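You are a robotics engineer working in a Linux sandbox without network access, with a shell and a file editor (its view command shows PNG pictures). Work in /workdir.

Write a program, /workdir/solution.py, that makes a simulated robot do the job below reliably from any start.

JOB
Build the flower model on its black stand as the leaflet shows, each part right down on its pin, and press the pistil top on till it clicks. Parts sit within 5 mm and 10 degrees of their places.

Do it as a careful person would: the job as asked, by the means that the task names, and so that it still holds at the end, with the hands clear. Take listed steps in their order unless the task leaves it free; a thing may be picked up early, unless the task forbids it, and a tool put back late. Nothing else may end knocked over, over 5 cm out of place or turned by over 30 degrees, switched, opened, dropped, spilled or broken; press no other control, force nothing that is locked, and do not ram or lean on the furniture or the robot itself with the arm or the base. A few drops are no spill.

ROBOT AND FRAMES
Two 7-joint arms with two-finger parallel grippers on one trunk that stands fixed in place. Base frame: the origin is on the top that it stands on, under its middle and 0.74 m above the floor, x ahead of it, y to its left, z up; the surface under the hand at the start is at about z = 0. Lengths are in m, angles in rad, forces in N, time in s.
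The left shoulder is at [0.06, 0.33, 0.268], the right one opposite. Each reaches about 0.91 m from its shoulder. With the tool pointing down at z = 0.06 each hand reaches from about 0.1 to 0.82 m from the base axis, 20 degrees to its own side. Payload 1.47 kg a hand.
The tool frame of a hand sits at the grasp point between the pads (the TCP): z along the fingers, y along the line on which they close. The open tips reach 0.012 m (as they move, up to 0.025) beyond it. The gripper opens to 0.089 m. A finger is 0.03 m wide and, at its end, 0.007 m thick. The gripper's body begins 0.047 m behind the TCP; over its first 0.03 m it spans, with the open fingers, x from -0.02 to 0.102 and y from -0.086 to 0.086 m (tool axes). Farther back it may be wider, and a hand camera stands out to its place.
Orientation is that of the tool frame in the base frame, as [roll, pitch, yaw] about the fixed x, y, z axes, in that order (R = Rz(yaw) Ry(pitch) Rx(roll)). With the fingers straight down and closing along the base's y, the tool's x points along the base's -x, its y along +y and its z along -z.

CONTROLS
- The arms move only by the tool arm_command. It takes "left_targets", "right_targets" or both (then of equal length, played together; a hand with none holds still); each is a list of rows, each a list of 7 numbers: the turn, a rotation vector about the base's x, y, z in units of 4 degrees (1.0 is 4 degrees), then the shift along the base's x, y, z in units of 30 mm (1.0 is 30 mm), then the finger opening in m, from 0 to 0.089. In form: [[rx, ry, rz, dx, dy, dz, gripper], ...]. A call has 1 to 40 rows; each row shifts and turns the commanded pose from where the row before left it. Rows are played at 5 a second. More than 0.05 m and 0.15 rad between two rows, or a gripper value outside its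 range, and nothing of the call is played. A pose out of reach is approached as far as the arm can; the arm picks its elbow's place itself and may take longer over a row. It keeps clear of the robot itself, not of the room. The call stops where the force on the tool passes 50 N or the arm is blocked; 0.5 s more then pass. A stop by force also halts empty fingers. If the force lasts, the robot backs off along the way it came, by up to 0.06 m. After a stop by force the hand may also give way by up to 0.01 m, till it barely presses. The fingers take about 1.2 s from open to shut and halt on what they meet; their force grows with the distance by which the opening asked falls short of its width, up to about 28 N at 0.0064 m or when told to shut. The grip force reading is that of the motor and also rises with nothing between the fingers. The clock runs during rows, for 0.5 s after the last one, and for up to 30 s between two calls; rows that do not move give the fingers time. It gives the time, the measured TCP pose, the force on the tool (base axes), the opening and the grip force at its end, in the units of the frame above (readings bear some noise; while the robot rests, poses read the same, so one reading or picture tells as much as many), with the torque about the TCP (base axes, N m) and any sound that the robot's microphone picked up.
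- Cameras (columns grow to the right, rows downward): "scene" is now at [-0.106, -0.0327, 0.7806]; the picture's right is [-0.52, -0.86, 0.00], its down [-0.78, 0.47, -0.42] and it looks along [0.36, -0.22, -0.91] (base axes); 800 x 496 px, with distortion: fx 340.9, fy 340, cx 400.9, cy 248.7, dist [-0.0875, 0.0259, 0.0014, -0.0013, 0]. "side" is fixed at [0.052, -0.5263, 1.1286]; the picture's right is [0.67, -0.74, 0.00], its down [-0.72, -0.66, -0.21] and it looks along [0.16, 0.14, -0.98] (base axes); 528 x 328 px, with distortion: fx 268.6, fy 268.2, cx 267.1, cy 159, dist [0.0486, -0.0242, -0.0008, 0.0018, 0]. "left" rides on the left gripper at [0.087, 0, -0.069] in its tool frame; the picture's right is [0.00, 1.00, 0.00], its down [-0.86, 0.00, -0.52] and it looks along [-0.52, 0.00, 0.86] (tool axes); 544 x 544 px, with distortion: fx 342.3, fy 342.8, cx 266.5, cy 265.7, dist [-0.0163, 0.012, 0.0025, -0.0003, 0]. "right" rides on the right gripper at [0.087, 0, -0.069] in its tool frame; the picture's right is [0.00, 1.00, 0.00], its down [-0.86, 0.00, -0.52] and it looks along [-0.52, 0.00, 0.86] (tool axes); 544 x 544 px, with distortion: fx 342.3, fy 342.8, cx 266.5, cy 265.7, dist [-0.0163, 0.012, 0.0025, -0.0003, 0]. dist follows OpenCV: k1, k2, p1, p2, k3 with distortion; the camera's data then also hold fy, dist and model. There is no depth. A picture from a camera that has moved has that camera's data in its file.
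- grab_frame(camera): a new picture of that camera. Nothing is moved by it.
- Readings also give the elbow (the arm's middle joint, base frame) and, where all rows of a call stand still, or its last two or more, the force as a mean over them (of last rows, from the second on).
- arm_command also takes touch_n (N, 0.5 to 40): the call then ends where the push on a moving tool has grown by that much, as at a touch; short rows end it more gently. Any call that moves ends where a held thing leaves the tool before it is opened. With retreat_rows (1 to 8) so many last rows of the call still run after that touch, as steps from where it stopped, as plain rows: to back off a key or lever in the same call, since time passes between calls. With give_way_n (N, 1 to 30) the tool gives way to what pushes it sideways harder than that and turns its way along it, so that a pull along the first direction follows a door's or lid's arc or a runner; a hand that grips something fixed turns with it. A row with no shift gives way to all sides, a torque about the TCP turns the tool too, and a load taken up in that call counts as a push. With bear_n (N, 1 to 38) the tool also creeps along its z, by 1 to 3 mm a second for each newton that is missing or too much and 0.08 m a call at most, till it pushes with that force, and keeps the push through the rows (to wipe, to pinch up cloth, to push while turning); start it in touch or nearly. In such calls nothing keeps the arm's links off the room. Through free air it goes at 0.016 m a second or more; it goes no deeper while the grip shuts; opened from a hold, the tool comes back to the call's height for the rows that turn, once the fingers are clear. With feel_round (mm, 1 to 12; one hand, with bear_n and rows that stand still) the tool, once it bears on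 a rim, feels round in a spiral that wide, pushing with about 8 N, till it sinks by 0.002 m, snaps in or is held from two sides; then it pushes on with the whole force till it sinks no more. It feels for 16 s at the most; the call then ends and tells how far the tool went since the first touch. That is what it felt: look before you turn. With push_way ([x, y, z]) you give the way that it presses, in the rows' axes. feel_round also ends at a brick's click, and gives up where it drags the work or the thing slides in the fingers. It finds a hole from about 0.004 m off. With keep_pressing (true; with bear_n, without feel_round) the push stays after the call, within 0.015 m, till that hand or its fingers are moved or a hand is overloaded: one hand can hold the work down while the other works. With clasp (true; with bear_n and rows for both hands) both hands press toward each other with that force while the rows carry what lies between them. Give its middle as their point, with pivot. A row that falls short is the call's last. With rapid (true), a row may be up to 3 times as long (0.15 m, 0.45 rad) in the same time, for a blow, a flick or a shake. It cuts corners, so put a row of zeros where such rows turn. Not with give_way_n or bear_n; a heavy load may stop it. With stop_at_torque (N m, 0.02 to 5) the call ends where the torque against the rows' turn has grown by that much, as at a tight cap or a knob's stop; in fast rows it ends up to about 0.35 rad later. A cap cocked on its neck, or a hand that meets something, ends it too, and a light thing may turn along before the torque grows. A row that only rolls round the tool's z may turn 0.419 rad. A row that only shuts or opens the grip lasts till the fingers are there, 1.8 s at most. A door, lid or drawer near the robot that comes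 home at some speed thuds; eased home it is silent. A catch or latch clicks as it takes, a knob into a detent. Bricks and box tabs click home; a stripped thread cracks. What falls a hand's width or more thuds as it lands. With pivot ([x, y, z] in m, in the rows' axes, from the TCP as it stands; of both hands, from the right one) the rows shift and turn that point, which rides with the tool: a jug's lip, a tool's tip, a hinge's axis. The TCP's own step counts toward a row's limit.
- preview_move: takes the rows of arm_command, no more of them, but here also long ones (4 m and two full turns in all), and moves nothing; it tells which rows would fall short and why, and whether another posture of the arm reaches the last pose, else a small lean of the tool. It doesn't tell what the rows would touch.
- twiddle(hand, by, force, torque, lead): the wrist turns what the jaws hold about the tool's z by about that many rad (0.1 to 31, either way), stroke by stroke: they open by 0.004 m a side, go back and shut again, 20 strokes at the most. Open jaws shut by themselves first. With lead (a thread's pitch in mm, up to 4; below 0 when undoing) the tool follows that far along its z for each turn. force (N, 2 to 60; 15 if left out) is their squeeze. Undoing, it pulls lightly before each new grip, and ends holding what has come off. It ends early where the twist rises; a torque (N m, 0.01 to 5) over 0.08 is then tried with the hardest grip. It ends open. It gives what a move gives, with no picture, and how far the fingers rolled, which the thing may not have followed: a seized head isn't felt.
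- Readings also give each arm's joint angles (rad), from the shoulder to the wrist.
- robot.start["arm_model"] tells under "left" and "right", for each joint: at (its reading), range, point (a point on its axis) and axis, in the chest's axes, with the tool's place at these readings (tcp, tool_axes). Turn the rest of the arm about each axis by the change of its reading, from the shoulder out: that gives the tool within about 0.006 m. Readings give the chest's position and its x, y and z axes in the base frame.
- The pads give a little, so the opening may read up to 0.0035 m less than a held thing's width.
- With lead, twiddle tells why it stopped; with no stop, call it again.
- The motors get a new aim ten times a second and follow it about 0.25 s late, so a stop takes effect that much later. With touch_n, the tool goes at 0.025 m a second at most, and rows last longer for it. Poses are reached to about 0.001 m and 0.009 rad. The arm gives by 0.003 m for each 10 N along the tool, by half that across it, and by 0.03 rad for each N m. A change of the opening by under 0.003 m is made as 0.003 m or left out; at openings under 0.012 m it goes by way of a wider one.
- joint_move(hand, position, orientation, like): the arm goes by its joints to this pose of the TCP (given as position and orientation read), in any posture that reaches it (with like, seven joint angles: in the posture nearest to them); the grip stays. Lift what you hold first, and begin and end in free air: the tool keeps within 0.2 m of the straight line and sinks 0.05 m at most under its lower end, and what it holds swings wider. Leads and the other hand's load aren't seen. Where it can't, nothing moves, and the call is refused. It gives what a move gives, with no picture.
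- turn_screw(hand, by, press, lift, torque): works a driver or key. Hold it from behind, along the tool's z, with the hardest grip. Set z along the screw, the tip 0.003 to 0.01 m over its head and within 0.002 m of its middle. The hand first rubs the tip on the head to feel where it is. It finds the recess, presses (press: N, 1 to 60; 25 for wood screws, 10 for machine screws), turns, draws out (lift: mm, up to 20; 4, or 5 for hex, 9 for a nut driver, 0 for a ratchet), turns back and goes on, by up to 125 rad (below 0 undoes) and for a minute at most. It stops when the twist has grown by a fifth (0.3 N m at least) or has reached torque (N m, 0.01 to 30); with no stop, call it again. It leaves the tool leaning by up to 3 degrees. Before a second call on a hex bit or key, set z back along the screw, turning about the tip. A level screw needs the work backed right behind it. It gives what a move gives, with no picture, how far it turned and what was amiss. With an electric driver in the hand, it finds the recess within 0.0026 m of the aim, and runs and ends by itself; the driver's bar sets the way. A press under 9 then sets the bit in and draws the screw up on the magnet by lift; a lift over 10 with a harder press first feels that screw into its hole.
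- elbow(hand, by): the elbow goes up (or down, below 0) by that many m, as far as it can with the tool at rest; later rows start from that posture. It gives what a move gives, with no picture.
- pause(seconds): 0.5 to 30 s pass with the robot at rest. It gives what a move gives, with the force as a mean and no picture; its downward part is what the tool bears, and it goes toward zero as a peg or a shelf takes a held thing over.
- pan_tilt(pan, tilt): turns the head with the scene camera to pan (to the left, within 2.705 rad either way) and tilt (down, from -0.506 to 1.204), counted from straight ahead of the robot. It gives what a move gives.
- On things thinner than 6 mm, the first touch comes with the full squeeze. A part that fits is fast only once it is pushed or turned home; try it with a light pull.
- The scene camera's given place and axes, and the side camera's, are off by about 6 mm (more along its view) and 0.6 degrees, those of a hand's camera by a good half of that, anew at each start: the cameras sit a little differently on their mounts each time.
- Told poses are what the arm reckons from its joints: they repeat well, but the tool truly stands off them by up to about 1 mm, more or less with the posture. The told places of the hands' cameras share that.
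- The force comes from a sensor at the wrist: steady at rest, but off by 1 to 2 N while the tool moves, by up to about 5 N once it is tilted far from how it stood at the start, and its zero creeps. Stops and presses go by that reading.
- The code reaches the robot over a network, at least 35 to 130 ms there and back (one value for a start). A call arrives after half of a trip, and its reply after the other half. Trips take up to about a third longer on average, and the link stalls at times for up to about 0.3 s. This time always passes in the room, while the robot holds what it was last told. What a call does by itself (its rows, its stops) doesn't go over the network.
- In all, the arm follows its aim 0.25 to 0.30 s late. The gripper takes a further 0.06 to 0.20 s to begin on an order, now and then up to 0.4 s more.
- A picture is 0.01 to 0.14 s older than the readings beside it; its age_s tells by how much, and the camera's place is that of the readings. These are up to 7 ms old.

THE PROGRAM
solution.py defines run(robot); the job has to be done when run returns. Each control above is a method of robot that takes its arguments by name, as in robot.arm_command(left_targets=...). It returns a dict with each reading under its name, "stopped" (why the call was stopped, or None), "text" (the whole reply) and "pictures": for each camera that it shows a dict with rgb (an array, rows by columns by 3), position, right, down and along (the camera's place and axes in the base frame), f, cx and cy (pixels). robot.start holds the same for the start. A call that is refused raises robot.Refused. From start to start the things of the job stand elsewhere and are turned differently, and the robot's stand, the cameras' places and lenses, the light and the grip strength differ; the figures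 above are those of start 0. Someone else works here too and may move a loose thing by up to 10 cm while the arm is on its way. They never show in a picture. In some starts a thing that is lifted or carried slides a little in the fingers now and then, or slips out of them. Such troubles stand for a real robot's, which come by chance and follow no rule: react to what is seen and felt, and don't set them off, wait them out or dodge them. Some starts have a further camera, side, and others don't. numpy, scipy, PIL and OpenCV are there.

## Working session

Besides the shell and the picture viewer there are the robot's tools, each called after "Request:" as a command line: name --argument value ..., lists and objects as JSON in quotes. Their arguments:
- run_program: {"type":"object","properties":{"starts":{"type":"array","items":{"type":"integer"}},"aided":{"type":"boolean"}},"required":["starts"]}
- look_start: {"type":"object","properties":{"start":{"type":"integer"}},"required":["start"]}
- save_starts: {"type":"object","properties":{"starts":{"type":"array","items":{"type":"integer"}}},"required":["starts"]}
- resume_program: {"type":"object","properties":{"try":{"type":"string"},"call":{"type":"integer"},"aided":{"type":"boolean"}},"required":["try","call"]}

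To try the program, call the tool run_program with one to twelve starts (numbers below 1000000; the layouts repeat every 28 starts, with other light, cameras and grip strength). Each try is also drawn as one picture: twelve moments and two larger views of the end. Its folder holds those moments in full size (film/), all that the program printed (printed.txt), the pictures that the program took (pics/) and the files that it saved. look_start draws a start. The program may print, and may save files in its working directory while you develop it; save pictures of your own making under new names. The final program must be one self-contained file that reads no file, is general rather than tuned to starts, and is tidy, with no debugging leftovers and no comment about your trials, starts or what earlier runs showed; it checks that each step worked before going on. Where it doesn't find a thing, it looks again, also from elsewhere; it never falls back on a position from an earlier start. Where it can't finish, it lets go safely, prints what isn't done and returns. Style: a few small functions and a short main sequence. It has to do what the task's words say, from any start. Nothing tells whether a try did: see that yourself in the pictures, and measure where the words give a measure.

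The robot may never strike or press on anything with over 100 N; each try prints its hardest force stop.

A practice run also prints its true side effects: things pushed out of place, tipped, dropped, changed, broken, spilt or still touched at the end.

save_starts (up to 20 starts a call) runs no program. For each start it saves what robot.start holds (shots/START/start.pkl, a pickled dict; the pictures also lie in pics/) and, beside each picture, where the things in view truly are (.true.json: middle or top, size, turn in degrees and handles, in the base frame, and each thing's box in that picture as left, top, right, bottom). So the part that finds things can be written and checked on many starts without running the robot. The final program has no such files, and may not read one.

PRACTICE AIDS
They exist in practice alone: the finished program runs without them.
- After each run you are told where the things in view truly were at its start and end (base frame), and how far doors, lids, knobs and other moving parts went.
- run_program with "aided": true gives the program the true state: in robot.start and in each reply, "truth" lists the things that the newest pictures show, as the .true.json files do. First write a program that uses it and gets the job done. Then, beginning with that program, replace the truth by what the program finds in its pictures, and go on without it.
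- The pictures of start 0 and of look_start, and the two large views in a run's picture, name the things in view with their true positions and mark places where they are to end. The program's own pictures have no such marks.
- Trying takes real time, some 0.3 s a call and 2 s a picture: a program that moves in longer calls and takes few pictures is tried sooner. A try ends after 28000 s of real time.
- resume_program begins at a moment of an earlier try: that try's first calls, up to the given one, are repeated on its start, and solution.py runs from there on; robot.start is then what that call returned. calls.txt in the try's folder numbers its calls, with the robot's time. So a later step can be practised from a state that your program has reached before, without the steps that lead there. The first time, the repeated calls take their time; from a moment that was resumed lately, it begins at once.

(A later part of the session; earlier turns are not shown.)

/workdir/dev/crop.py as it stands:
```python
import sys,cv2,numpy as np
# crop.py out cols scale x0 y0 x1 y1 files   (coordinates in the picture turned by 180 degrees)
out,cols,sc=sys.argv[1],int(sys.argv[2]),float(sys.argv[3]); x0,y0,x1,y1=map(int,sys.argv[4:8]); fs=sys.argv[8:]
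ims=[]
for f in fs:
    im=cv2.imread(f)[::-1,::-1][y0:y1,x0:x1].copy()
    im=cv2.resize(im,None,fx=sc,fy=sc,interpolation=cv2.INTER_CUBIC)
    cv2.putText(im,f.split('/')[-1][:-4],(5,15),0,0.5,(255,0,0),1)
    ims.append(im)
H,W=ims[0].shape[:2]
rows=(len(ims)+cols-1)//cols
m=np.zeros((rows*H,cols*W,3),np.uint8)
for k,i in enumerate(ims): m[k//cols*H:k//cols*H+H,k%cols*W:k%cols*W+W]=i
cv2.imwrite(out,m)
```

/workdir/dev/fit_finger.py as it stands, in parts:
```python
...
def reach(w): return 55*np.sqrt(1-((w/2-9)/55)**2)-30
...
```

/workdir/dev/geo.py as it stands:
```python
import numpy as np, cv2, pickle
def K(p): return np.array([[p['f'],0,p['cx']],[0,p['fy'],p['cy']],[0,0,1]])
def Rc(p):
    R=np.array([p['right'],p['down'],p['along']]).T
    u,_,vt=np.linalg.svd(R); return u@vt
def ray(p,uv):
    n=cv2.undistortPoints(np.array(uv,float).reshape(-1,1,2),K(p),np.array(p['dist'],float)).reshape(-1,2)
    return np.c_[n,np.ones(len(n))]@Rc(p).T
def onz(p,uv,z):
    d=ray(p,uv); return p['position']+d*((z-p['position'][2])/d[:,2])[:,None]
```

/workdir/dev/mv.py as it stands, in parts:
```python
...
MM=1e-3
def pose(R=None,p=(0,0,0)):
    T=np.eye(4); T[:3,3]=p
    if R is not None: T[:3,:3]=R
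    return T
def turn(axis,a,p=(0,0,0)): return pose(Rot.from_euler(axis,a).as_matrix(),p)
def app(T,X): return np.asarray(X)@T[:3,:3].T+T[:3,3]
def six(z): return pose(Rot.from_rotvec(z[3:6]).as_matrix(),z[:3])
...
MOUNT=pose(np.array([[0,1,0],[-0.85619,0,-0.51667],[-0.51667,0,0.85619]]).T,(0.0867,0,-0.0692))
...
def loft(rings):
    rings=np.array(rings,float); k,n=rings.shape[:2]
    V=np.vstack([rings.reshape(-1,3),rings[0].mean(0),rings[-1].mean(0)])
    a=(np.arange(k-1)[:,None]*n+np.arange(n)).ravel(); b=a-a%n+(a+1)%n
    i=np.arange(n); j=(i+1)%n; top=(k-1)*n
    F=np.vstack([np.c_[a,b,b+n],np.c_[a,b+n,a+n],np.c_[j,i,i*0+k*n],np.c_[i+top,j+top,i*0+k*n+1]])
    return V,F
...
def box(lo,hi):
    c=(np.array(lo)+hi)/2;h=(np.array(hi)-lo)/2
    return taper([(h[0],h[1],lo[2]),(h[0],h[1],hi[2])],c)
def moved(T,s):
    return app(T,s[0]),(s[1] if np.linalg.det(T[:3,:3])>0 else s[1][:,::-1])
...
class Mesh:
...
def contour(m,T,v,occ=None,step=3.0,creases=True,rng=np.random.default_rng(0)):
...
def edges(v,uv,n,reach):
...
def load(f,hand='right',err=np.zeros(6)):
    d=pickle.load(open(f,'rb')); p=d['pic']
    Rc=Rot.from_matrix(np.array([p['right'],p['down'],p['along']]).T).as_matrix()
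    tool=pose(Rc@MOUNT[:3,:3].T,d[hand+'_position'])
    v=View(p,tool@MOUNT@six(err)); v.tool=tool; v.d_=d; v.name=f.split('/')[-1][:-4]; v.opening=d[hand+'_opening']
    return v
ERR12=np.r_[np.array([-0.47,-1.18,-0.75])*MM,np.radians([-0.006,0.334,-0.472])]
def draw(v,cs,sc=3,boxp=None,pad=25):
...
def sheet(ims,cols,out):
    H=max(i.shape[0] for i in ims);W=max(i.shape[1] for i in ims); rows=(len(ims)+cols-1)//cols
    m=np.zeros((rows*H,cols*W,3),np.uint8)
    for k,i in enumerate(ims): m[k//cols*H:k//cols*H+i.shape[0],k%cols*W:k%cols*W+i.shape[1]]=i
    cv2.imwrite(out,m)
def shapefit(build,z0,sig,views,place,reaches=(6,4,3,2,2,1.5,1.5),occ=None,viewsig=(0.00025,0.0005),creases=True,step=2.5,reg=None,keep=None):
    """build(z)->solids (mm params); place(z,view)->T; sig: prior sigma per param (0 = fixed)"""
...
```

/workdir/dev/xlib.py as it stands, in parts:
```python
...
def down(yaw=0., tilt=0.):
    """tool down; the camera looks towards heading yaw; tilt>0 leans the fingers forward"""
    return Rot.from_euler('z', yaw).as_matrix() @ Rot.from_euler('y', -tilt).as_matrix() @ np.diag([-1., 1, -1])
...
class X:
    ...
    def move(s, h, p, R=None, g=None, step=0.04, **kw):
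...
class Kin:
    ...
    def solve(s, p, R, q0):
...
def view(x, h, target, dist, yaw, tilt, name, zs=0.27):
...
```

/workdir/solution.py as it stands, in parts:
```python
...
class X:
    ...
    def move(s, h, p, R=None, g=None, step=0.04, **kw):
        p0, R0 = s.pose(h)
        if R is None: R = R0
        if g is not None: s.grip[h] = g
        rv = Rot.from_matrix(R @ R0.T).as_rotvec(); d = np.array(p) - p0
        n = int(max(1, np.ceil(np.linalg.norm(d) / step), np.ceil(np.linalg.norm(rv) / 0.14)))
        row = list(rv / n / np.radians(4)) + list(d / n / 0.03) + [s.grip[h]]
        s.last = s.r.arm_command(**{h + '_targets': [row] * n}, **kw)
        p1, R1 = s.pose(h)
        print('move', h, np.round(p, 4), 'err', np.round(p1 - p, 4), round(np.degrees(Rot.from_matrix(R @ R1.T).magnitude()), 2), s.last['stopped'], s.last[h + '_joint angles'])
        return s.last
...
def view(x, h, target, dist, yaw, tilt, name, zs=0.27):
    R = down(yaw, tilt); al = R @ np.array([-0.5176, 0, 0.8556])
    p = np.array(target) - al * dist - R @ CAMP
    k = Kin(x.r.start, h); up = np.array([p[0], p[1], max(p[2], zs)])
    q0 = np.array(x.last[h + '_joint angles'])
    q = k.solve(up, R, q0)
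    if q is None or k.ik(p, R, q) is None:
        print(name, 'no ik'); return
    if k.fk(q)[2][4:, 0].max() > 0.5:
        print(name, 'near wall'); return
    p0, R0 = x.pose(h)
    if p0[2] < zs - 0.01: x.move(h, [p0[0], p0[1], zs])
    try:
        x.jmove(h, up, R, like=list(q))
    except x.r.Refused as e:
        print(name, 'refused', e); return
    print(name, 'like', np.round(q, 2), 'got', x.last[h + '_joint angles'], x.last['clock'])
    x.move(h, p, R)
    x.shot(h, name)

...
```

View /workdir/my/a.png

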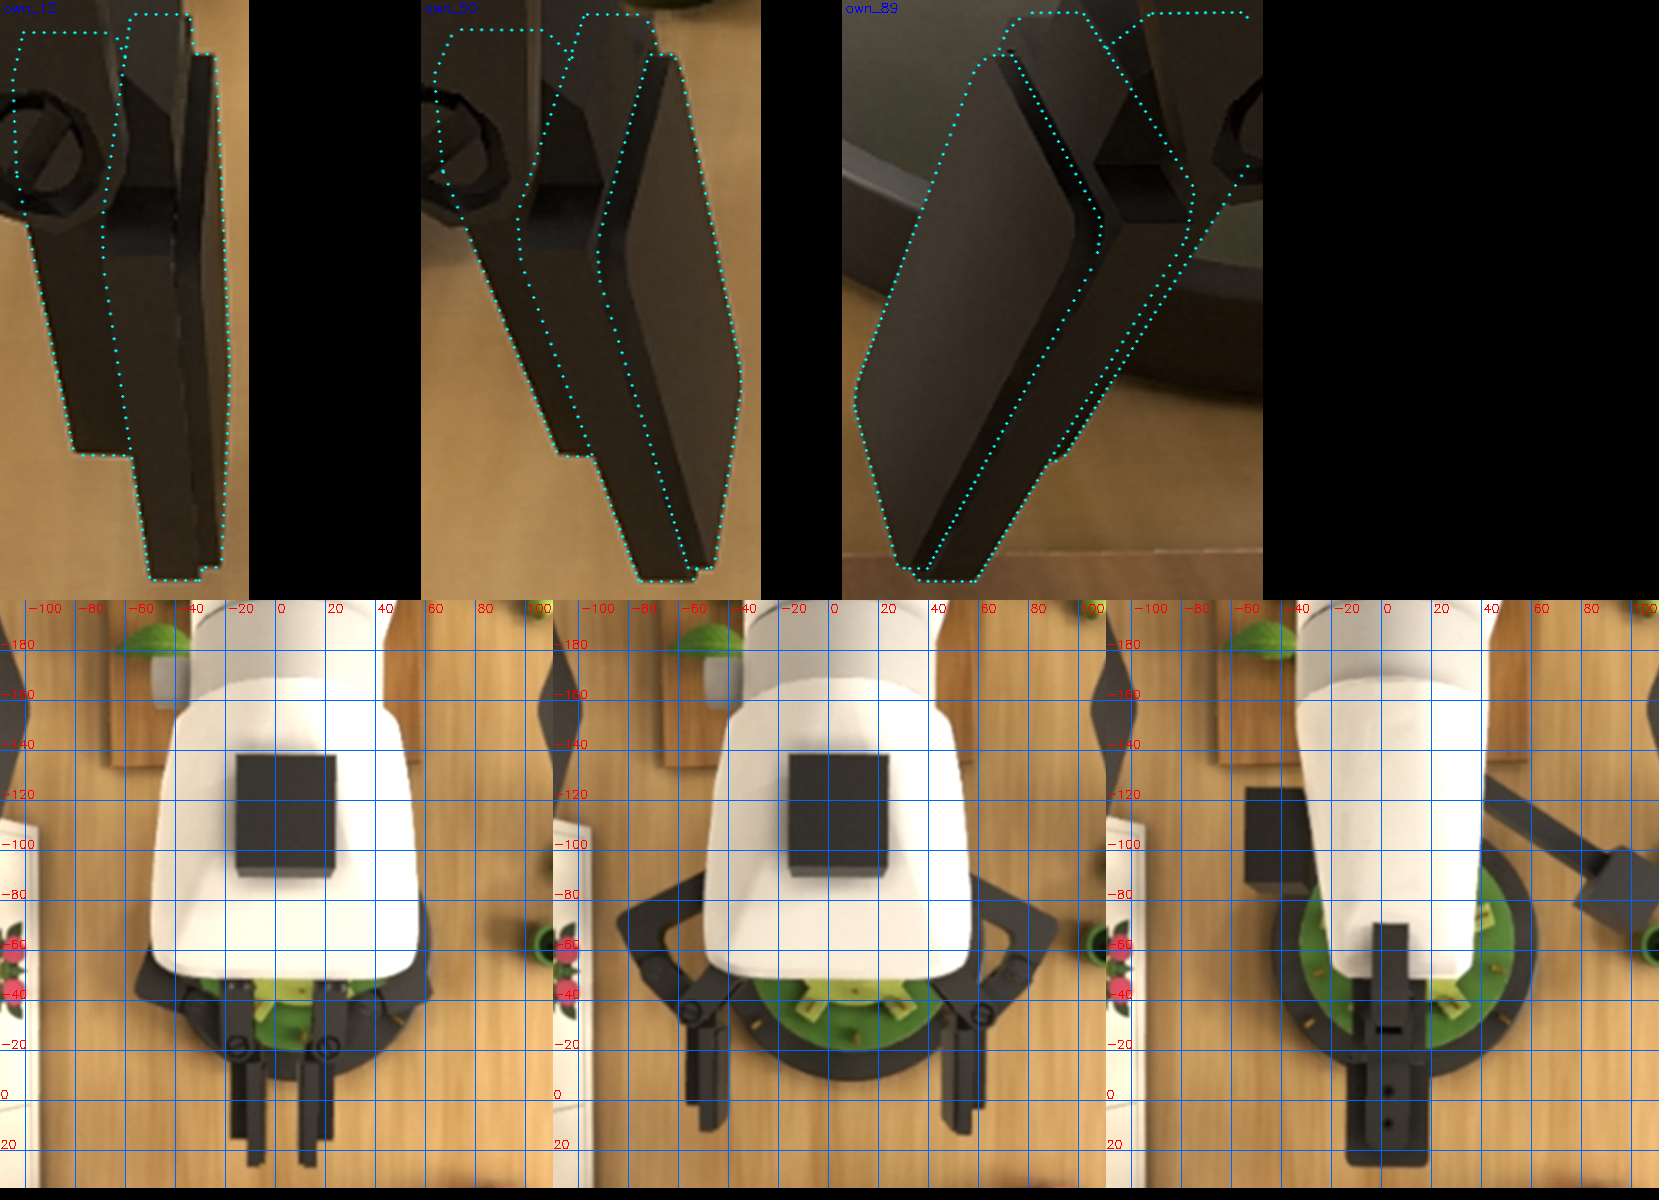

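```bash
cd /workdir
cat >> dev/mv.py <<'EOF'
from scipy.interpolate import CubicSpline
def blade(tab,thick,n=15,across=(-1,-0.6,0,0.6,1),notch=0):
    """tab rows: x, z, half width, camber (mm)"""
    tab=np.asarray(tab,float); cs=CubicSpline(np.linspace(0,1,len(tab)),tab); s=np.linspace(0,1,n)
    u=np.r_[across,across[::-1]]; side=np.repeat([-0.5,0.5],len(across))*thick
    rings=[]
    for (x,z,w,c),d in zip(cs(s),cs(s,1)):
        nx,nz=np.array([-d[1],d[0]])/np.hypot(d[0],d[1]); h=side+c*u*u
        rings.append(np.c_[x+nx*h,max(w,0.2)*u,z+nz*h])
    return loft(rings)
def mm(S): return [(v*MM,f) for v,f in S]
def fingers(v,w=None):
    import fit_finger as ff
    z=[0]*6+[0,14.6,1.05,38,2.08,1.8,15.9,41,7,2.3,7.7,6.55,14,4.6]
    w=v.opening/MM if w is None else w
    S=ff.build(z)+mm([box((-15,3,-90),(15,22,-36))])
    T=pose(p=np.array([0,w/2,ff.reach(w)])*MM)
    m=Mesh([moved(M@T,s) for s in S for M in(np.eye(4),turn('z',np.pi))])
    return m.V[m.F]
def own(v): return app(v.tool,fingers(v).reshape(-1,3)).reshape(-1,3,3)
EOF
cat > dev/fit_blade.py <<'EOF'
import sys,glob; sys.path.insert(0,'/workdir/dev')
from mv import *
np.set_printoptions(suppress=True,linewidth=150)
def make(views,T0,blk,tab,thick,place=None,occ=own,n=15,reaches=(9,8,6,5,4,3,3,2,2,2,1.5,1.5),posesig=(2,2,.3,1,1,2),show=None,blksig=1.5,tabsig=(1,4,4,3)):
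    tab=np.array(tab,float); K=len(tab)
    z0=np.r_[np.zeros(6),blk,thick,tab.ravel()]
    sig=np.r_[posesig,[blksig]*3,0.5,np.tile(tabsig,K)]; sig[-4]=3
    def build(z): return mm([box((-z[6]/2,-z[7]/2,0),(z[6]/2,z[7]/2,z[8])),blade(z[10:].reshape(-1,4),z[9],n)])
    def pl(z,v): return (T0(v) if callable(T0) else T0)@six(np.r_[z[:3]*MM,np.radians(z[3:6])])
    def reg(z): return np.diff(z[10:].reshape(-1,4),3,axis=0).ravel()*1.0
    z=shapefit(build,z0,sig,views,pl,reaches,occ=occ,reg=reg)
    print('pose',z[:6].round(2),'block',z[6:9].round(2),'thick',z[9].round(2)); print(z[10:].reshape(-1,4).round(1).tolist())
    m=Mesh(build(z)); print('bbox',m.V.min(0).round(4),m.V.max(0).round(4),np.ptp(m.V,axis=0).round(4))
    sheet([draw(v,[contour(m,pl(z,v),v,occ(v))],450,pad=8) for v in (show or views)[:8]],4,'my/a.png')
    return z
if __name__=='__main__':
    views=[load(f,err=ERR12) for f in sorted(glob.glob('runs/004_start12/sepal_*.pkl'))]
    make(views,turn('z',np.radians(1),(0.3890,-0.1645,0.0098)),(14,13,22),[(5,20,6,0),(13,25,9,1),(21,28,11.5,2),(30,30,12.3,3),(39,30,11.5,2.5),(48,28,9,2),(57,24,5,1),(65,19,.5,0)],2)
EOF
time python3 dev/fit_blade.py
```

```text
n 1755 median |r| 0.23 view corr mm [0.09 0.16 0.1 ]
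pose [ 0.26 -0.11  0.35 -0.15  0.21  0.22] block [15.56 12.29 21.4 ] thick 1.85
[[7.0, 20.5, 4.1, 0.7], [13.8, 25.0, 9.4, 1.0], [21.5, 28.0, 12.1, 2.0], [30.0, 29.1, 12.3, 2.9], [38.8, 28.1, 10.3, 3.1], [47.5, 25.4, 7.2, 2.4], [56.0, 21.6, 3.8, 1.2], [63.8, 17.5, 0.5, -0.0]]
bbox [-0.0078 -0.0125  0.    ] [0.0643 0.0125 0.033 ] [0.0721 0.025  0.033 ]
real	0m2.091s
user	0m3.297s
sys	0m0.113s
```

View /workdir/my/a.png

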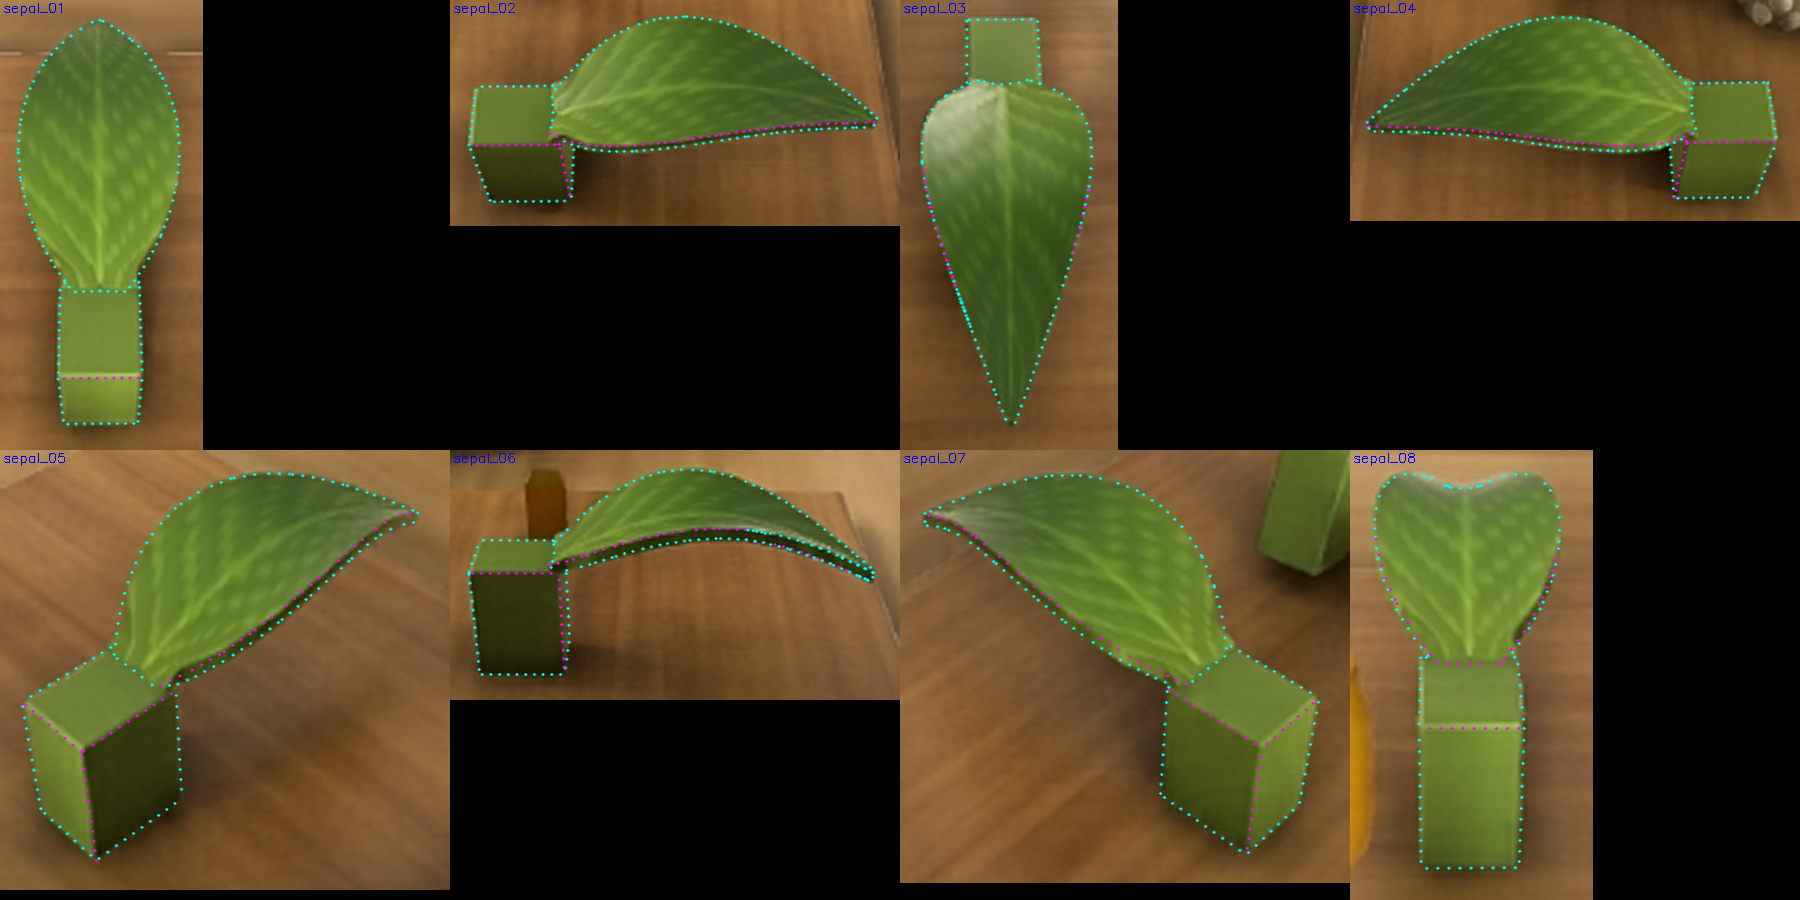

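```bash
cd /workdir
python3 -c "
import sys; sys.path.insert(0,'dev')
from geo import *
d=pickle.load(open('shots/7/start.pkl','rb'))
p=d['pictures']['right']
print(onz(p,543-np.array([[81,312],[29,413],[168,135]]),0.012))
"
cat dev/xlib.py > solution.py; cat >> solution.py <<'EOF'

def run(robot):
    x = X(robot)
    x.move('left', [0.30, 0.45, 0.36], down(0))
    V = [(0,-0.54,0.17),(0,0,0.17),(1.57,0,0.17),(3.14,0,0.17),(-1.57,0,0.17),(0.8,0.4,0.19),(1.57,0.55,0.19),(-0.8,0.4,0.19),(-1.57,0.55,0.19),(2.4,0.4,0.19),(-2.4,0.4,0.19),(0,0.55,0.19)]
    for nm, T in [('leaf', [0.284, -0.633, 0.029]), ('petal', [0.303, -0.053, 0.036]), ('pistil', [0.205, -0.455, 0.012]), ('cup', [0.085, -0.47, 0.012]), ('core', [0.55, -0.50, 0.012])]:
        n = 0
        for yaw, tilt, d in V:
            if nm in ('cup', 'core') and tilt > 0.3 and n % 2: n += 1; continue
            view(x, 'right', T, d + (0.02 if nm == 'petal' else 0), yaw, tilt, f'{nm}_{n:02d}', 0.2); n += 1
EOF
```

```text
[[ 0.1812666  -0.4626494   0.012     ]
 [ 0.0501983  -0.43966848  0.012     ]
 [ 0.55891501 -0.5205816   0.012     ]]
```

```bash
cd /workdir; sed -i "s/\[0.205, -0.455, 0.012\]/[0.181, -0.463, 0.012]/; s/\[0.085, -0.47, 0.012\]/[0.05, -0.44, 0.012]/; s/\[0.55, -0.50, 0.012\]/[0.559, -0.52, 0.012]/; s/    print('move', h/    if 0: print('move', h/; s/    print(name, 'like'/    if 0: print(name, 'like'/" solution.py
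```

```text
(no output)
```

Request:
run_program --starts '[7]'

```text
start 7: the program ran to its end; ended at 156 s after 116 calls; force stops 0; side effects: none; picture: runs/006_start7/film.png
truly, at the start (base frame, m): flower model stand middle [0.333, -0.254, 0.058], turned -165.0 degrees; model leaf middle [0.466, 0.18, 0.014], turned 97.0 degrees; model leaf middle [0.284, -0.633, 0.029], turned 0.0 degrees; narrow sepal middle [0.495, -0.619, 0.01], turned -159.0 degrees; model petal middle [0.255, 0.174, 0.006], turned -176.0 degrees; stamen middle [0.323, -0.441, 0.042], turned -90.0 degrees; narrow sepal middle [0.412, -0.531, 0.02], turned -135.0 degrees; model petal middle [0.175, -0.034, 0.005], turned -101.0 degrees; stamen middle [0.323, -0.48, 0.042], turned -90.0 degrees; narrow sepal middle [0.113, -0.601, 0.01], turned -165.0 degrees; model petal middle [0.303, -0.053, 0.036], turned -1.0 degrees; stamen middle [0.323, -0.519, 0.042], turned -90.0 degrees; narrow sepal middle [0.569, -0.68, 0.01], turned -8.0 degrees; model petal middle [0.42, 0.028, 0.036], turned -1.0 degrees; stamen middle [0.323, -0.558, 0.042], turned -90.0 degrees; narrow sepal middle [0.26, -0.501, 0.02], turned 154.0 degrees
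truly, at the end (base frame, m): flower model stand middle [0.333, -0.254, 0.058], turned -165.0 degrees; model leaf middle [0.466, 0.18, 0.014], turned 97.0 degrees; model leaf middle [0.284, -0.633, 0.029], turned 0.0 degrees; narrow sepal middle [0.495, -0.619, 0.01], turned -159.0 degrees; model petal middle [0.255, 0.174, 0.006], turned -176.0 degrees; stamen middle [0.323, -0.441, 0.042], turned -90.0 degrees; narrow sepal middle [0.412, -0.531, 0.02], turned -135.0 degrees; model petal middle [0.175, -0.034, 0.005], turned -101.0 degrees; stamen middle [0.323, -0.48, 0.042], turned -90.0 degrees; narrow sepal middle [0.113, -0.601, 0.01], turned -165.0 degrees; model petal middle [0.303, -0.053, 0.036], turned -1.0 degrees; stamen middle [0.323, -0.519, 0.042], turned -90.0 degrees; narrow sepal middle [0.569, -0.68, 0.01], turned -8.0 degrees; model petal middle [0.42, 0.028, 0.036], turned -1.0 degrees; stamen middle [0.323, -0.558, 0.042], turned -90.0 degrees; narrow sepal middle [0.26, -0.501, 0.02], turned 154.0 degrees
petal_05 no ik
pistil_01 no ik
pistil_02 no ik
pistil_03 no ik
pistil_04 no ik
pistil_07 no ik
pistil_08 no ik
pistil_11 no ik
cup_00 no ik
cup_01 no ik
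cup_02 no ik
cup_03 no ik
cup_04 no ik
cup_08 no ik
cup_10 no ik
core_00 no ik
core_01 near wall
core_02 near wall
core_03 near wall
core_04 near wall
core_06 near wall
core_08 near wall
core_10 near wall
```

```bash
cd /workdir; R=runs/006_start7; ls $R/*.pkl | xargs -n1 basename | tr '\n' ' '; python3 dev/crop.py my/a.png 4 1.5 120 130 420 410 $R/leaf_0{0,2,6}.png $R/leaf_11.png $R/petal_0{0,2,6}.png $R/petal_11.png $R/pistil_*.png
```

```text
cup_06.pkl leaf_00.pkl leaf_01.pkl leaf_02.pkl leaf_03.pkl leaf_04.pkl leaf_05.pkl leaf_06.pkl leaf_07.pkl leaf_08.pkl leaf_09.pkl leaf_10.pkl leaf_11.pkl petal_00.pkl petal_01.pkl petal_02.pkl petal_03.pkl petal_04.pkl petal_06.pkl petal_07.pkl petal_08.pkl petal_09.pkl petal_10.pkl petal_11.pkl pistil_00.pkl pistil_05.pkl pistil_06.pkl pistil_09.pkl pistil_10.pkl 
```

View /workdir/my/a.png

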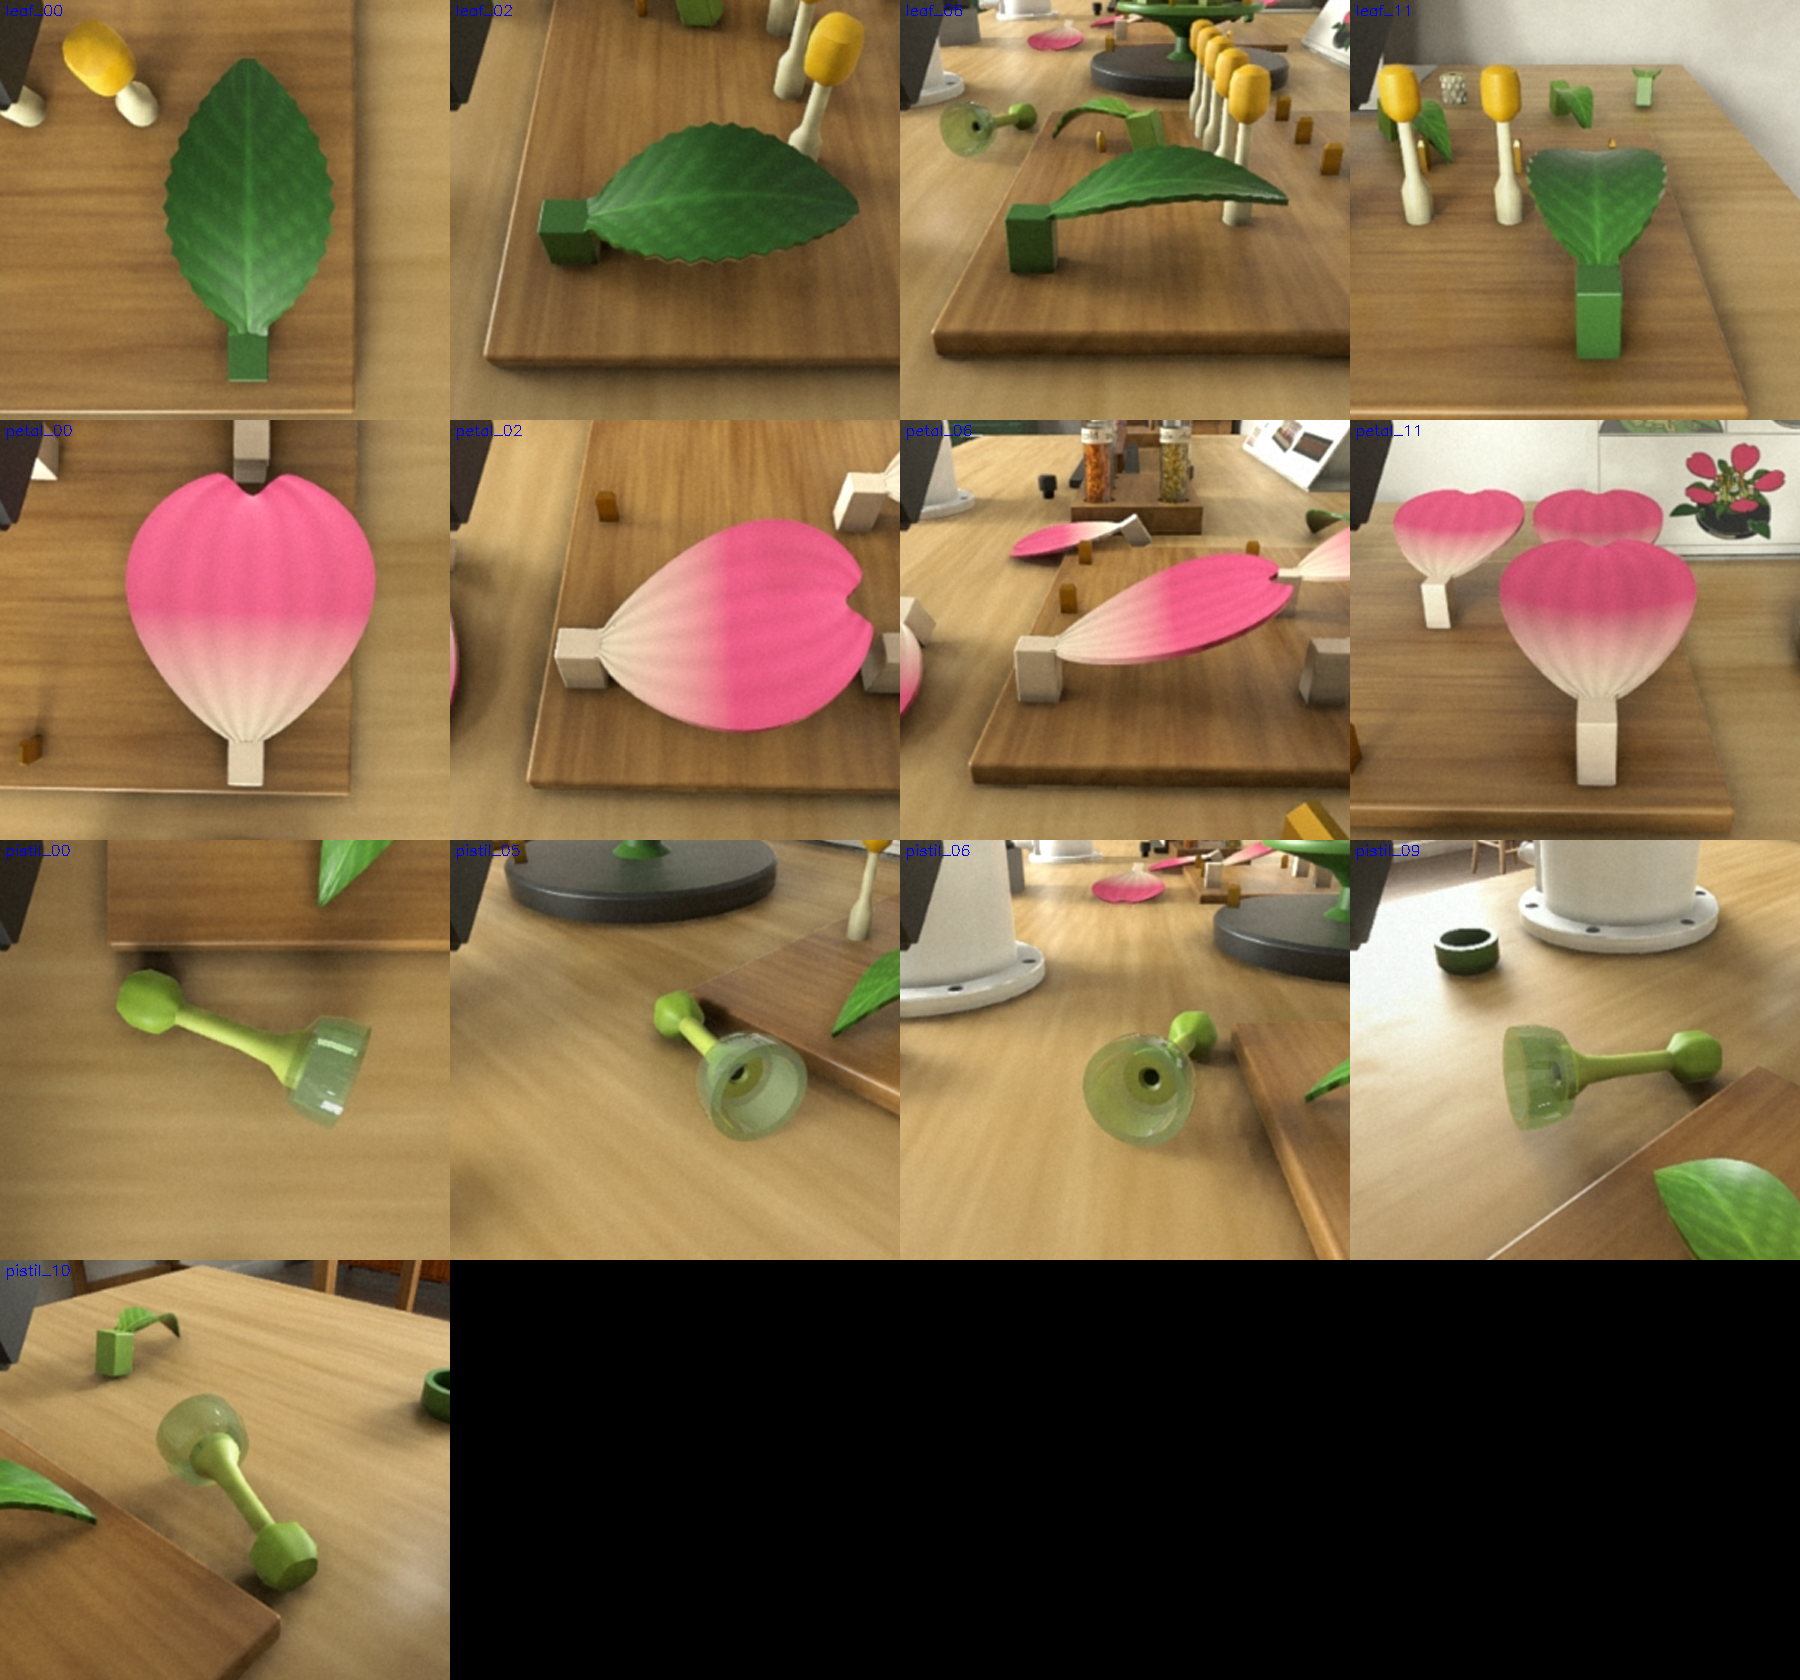

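```bash
cd /workdir; cat >> dev/mv.py <<'EOF'
def finger_mesh(w):
    import fit_finger as ff
    S=ff.build([0]*6+[0,14.6,1.05,38,2.08,1.8,15.9,41,7,2.3,7.7,6.55,14,4.6]); w=w/MM
    return Mesh([moved(M@pose(p=np.array([0,w/2,ff.reach(w)])*MM),s) for s in S for M in(np.eye(4),turn('z',np.pi))])
def calibrate(views,verbose=True):
    import fit_finger as ff
    v=views[0]; m=finger_mesh(v.opening); v.T=v.tool@MOUNT
    c=contour(m,v.tool,v,creases=False); k=app(MOUNT,c['X'])[:,2]>-0.02
    bright=np.max([w.rgb[...,0] for w in views if w.opening>0.085],0)>110
    best=[]
    S=np.stack(np.meshgrid(np.arange(-60,61,2),np.arange(-60,61,2)),-1).reshape(-1,1,2)
    def at(uv): q=np.clip((uv+S).round().astype(int),0,543); return bright[q[...,1],q[...,0]].mean(1)
    s=S[(at(c['uv'][k]+4*c['n'][k])-at(c['uv'][k]-4*c['n'][k])).argmax(),0]
    E=pose(p=(-s[0]/342*0.088,-s[1]/342*0.088,0)); prior=np.repeat([1/0.005**2,1/0.01**2],3)
    for reach in(14,10,8,6,4,3,2,1.5,1.5):
        Js=[];rs=[];ws=[]
        for v in views:
            v.T=v.tool@MOUNT@E; m=finger_mesh(v.opening); c=contour(m,v.tool,v,creases=False)
            o=np.clip((c['uv']+c['n']*(3+reach)).round().astype(int),0,543)
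            k=(v.rgb[o[:,1],o[:,0],0]>110)&(app(MOUNT@E,c['X'])[:,2]>(ff.reach(v.opening/MM)-39)*MM)
            X,n,uv=c['X'][k],c['n'][k],c['uv'][k]
            if k.sum()<5: continue
            d,g=edges(v,uv,n,reach)
            a=np.c_[n*v.f/X[:,2:],-(n*v.f*X[:,:2]).sum(1)/X[:,2]**2]
            Js.append(np.c_[-a,-np.cross(X,a),np.ones(len(a))]);rs.append(d);ws.append(np.minimum(g/0.06,1)**2)
        J=np.vstack(Js);r=np.concatenate(rs);w0=np.concatenate(ws)/len(views);x=np.zeros(7)
        e0=np.r_[E[:3,3],Rot.from_matrix(E[:3,:3]).as_rotvec(),0];P=np.r_[prior,1]*0.2
        for it in range(6):
            w=w0/(1+((r-J@x)/max(0.4,reach/4))**2)
            x=np.linalg.solve(J.T@(J*w[:,None])+np.diag(P),J.T@(w*r)-P*e0)
        E=E@six(x)
    e=np.r_[E[:3,3],Rot.from_matrix(E[:3,:3]).as_rotvec()]
    for v in views: v.T=v.tool@MOUNT@E
    if verbose: print('calib',s,(e[:3]/MM).round(2),np.degrees(e[3:]).round(3),'bias',x[6].round(2),'med',np.median(np.abs(r-J@x)).round(2))
    return e
EOF
cat > dev/fit2.py <<'EOF'
import sys,glob; sys.path.insert(0,'/workdir/dev')
from fit_blade import *
L=lambda pat:[load(f) for f in sorted(glob.glob(pat))]
if __name__=='__main__':
    calibrate(L('runs/004_start12/stand_*.pkl')); calibrate(L('runs/005_start12/own_*.pkl')[:0:-1])
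    views=L('runs/006_start7/leaf_*.pkl'); calibrate(views)
    make(views,turn('z',0,(0.2435,-0.633,0.0098)),(15.5,13,23),[(7,22,4,0),(17,28,13,1),(28,33,20,3),(40,35,23,4),(52,35,22,4),(64,33,17,3),(76,30,10,1.5),(88,26,.5,0)],2,show=views[::2]+views[-1:])
    a=cv2.imread('my/a.png')
    views=L('runs/006_start7/petal_*.pkl'); calibrate(views)
    make(views,turn('z',np.radians(-1),(0.261,-0.0523,0.0098)),(15.5,13,24),[(7,23,4,0),(19,27,20,3),(31,32,30,6),(43,37,36,8),(55,41,39,9),(67,45,37,8),(79,48,29,5),(90,51,13,1)],2,show=views[::2]+views[-2:])
    sheet([a,cv2.imread('my/a.png')],1,'my/a.png')
EOF
time python3 dev/fit2.py
```

```text
calib [-2  4] [-0.58 -1.01 -0.55] [ 0.253  0.415 -0.542] bias -0.04 med 0.16
calib [-2  2] [-0.39 -0.91 -0.72] [ 0.264  0.336 -0.546] bias -0.05 med 0.16
calib [-14 -24] [3.8  4.98 3.26] [0.398 0.104 0.246] bias -0.26 med 0.38
n 3495 median |r| 0.343 view corr mm [0.15 0.67 0.09]
pose [-1.43  0.44  0.34  0.    0.61 -0.1 ] block [15.54 12.58 26.69] thick 1.88
[[7.1, 25.8, 3.8, 0.6], [17.4, 29.8, 12.7, 2.5], [28.2, 33.4, 19.2, 4.3], [39.7, 36.1, 22.6, 5.6], [51.6, 37.2, 22.7, 6.0], [63.7, 36.6, 19.0, 5.3], [76.6, 34.4, 12.1, 3.5], [90.0, 31.4, 1.6, 1.0]]
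bbox [-0.0078 -0.0231  0.    ] [0.0905 0.0231 0.0441] [0.0983 0.0462 0.0441]
calib [-14 -22] [3.57 4.61 3.89] [0.413 0.143 0.127] bias -0.28 med 0.39
n 3610 median |r| 0.24 view corr mm [0.2  1.13 0.15]
pose [-2.26  0.13  0.47 -0.23  2.24 -0.36] block [15.84 13.   28.16] thick 0.1
[[8.2, 26.2, 7.5, 1.0], [18.8, 28.2, 19.3, 3.4], [30.6, 31.9, 28.6, 4.9], [42.9, 36.8, 35.6, 5.3], [55.7, 42.9, 39.8, 4.9], [68.8, 49.4, 39.4, 4.0], [82.1, 55.4, 32.1, 2.6], [93.6, 59.5, 14.6, 0.9]]
bbox [-0.0079 -0.0403  0.    ] [0.0936 0.0403 0.0604] [0.1016 0.0806 0.0604]
real	0m6.871s
user	0m9.200s
sys	0m0.336s
```

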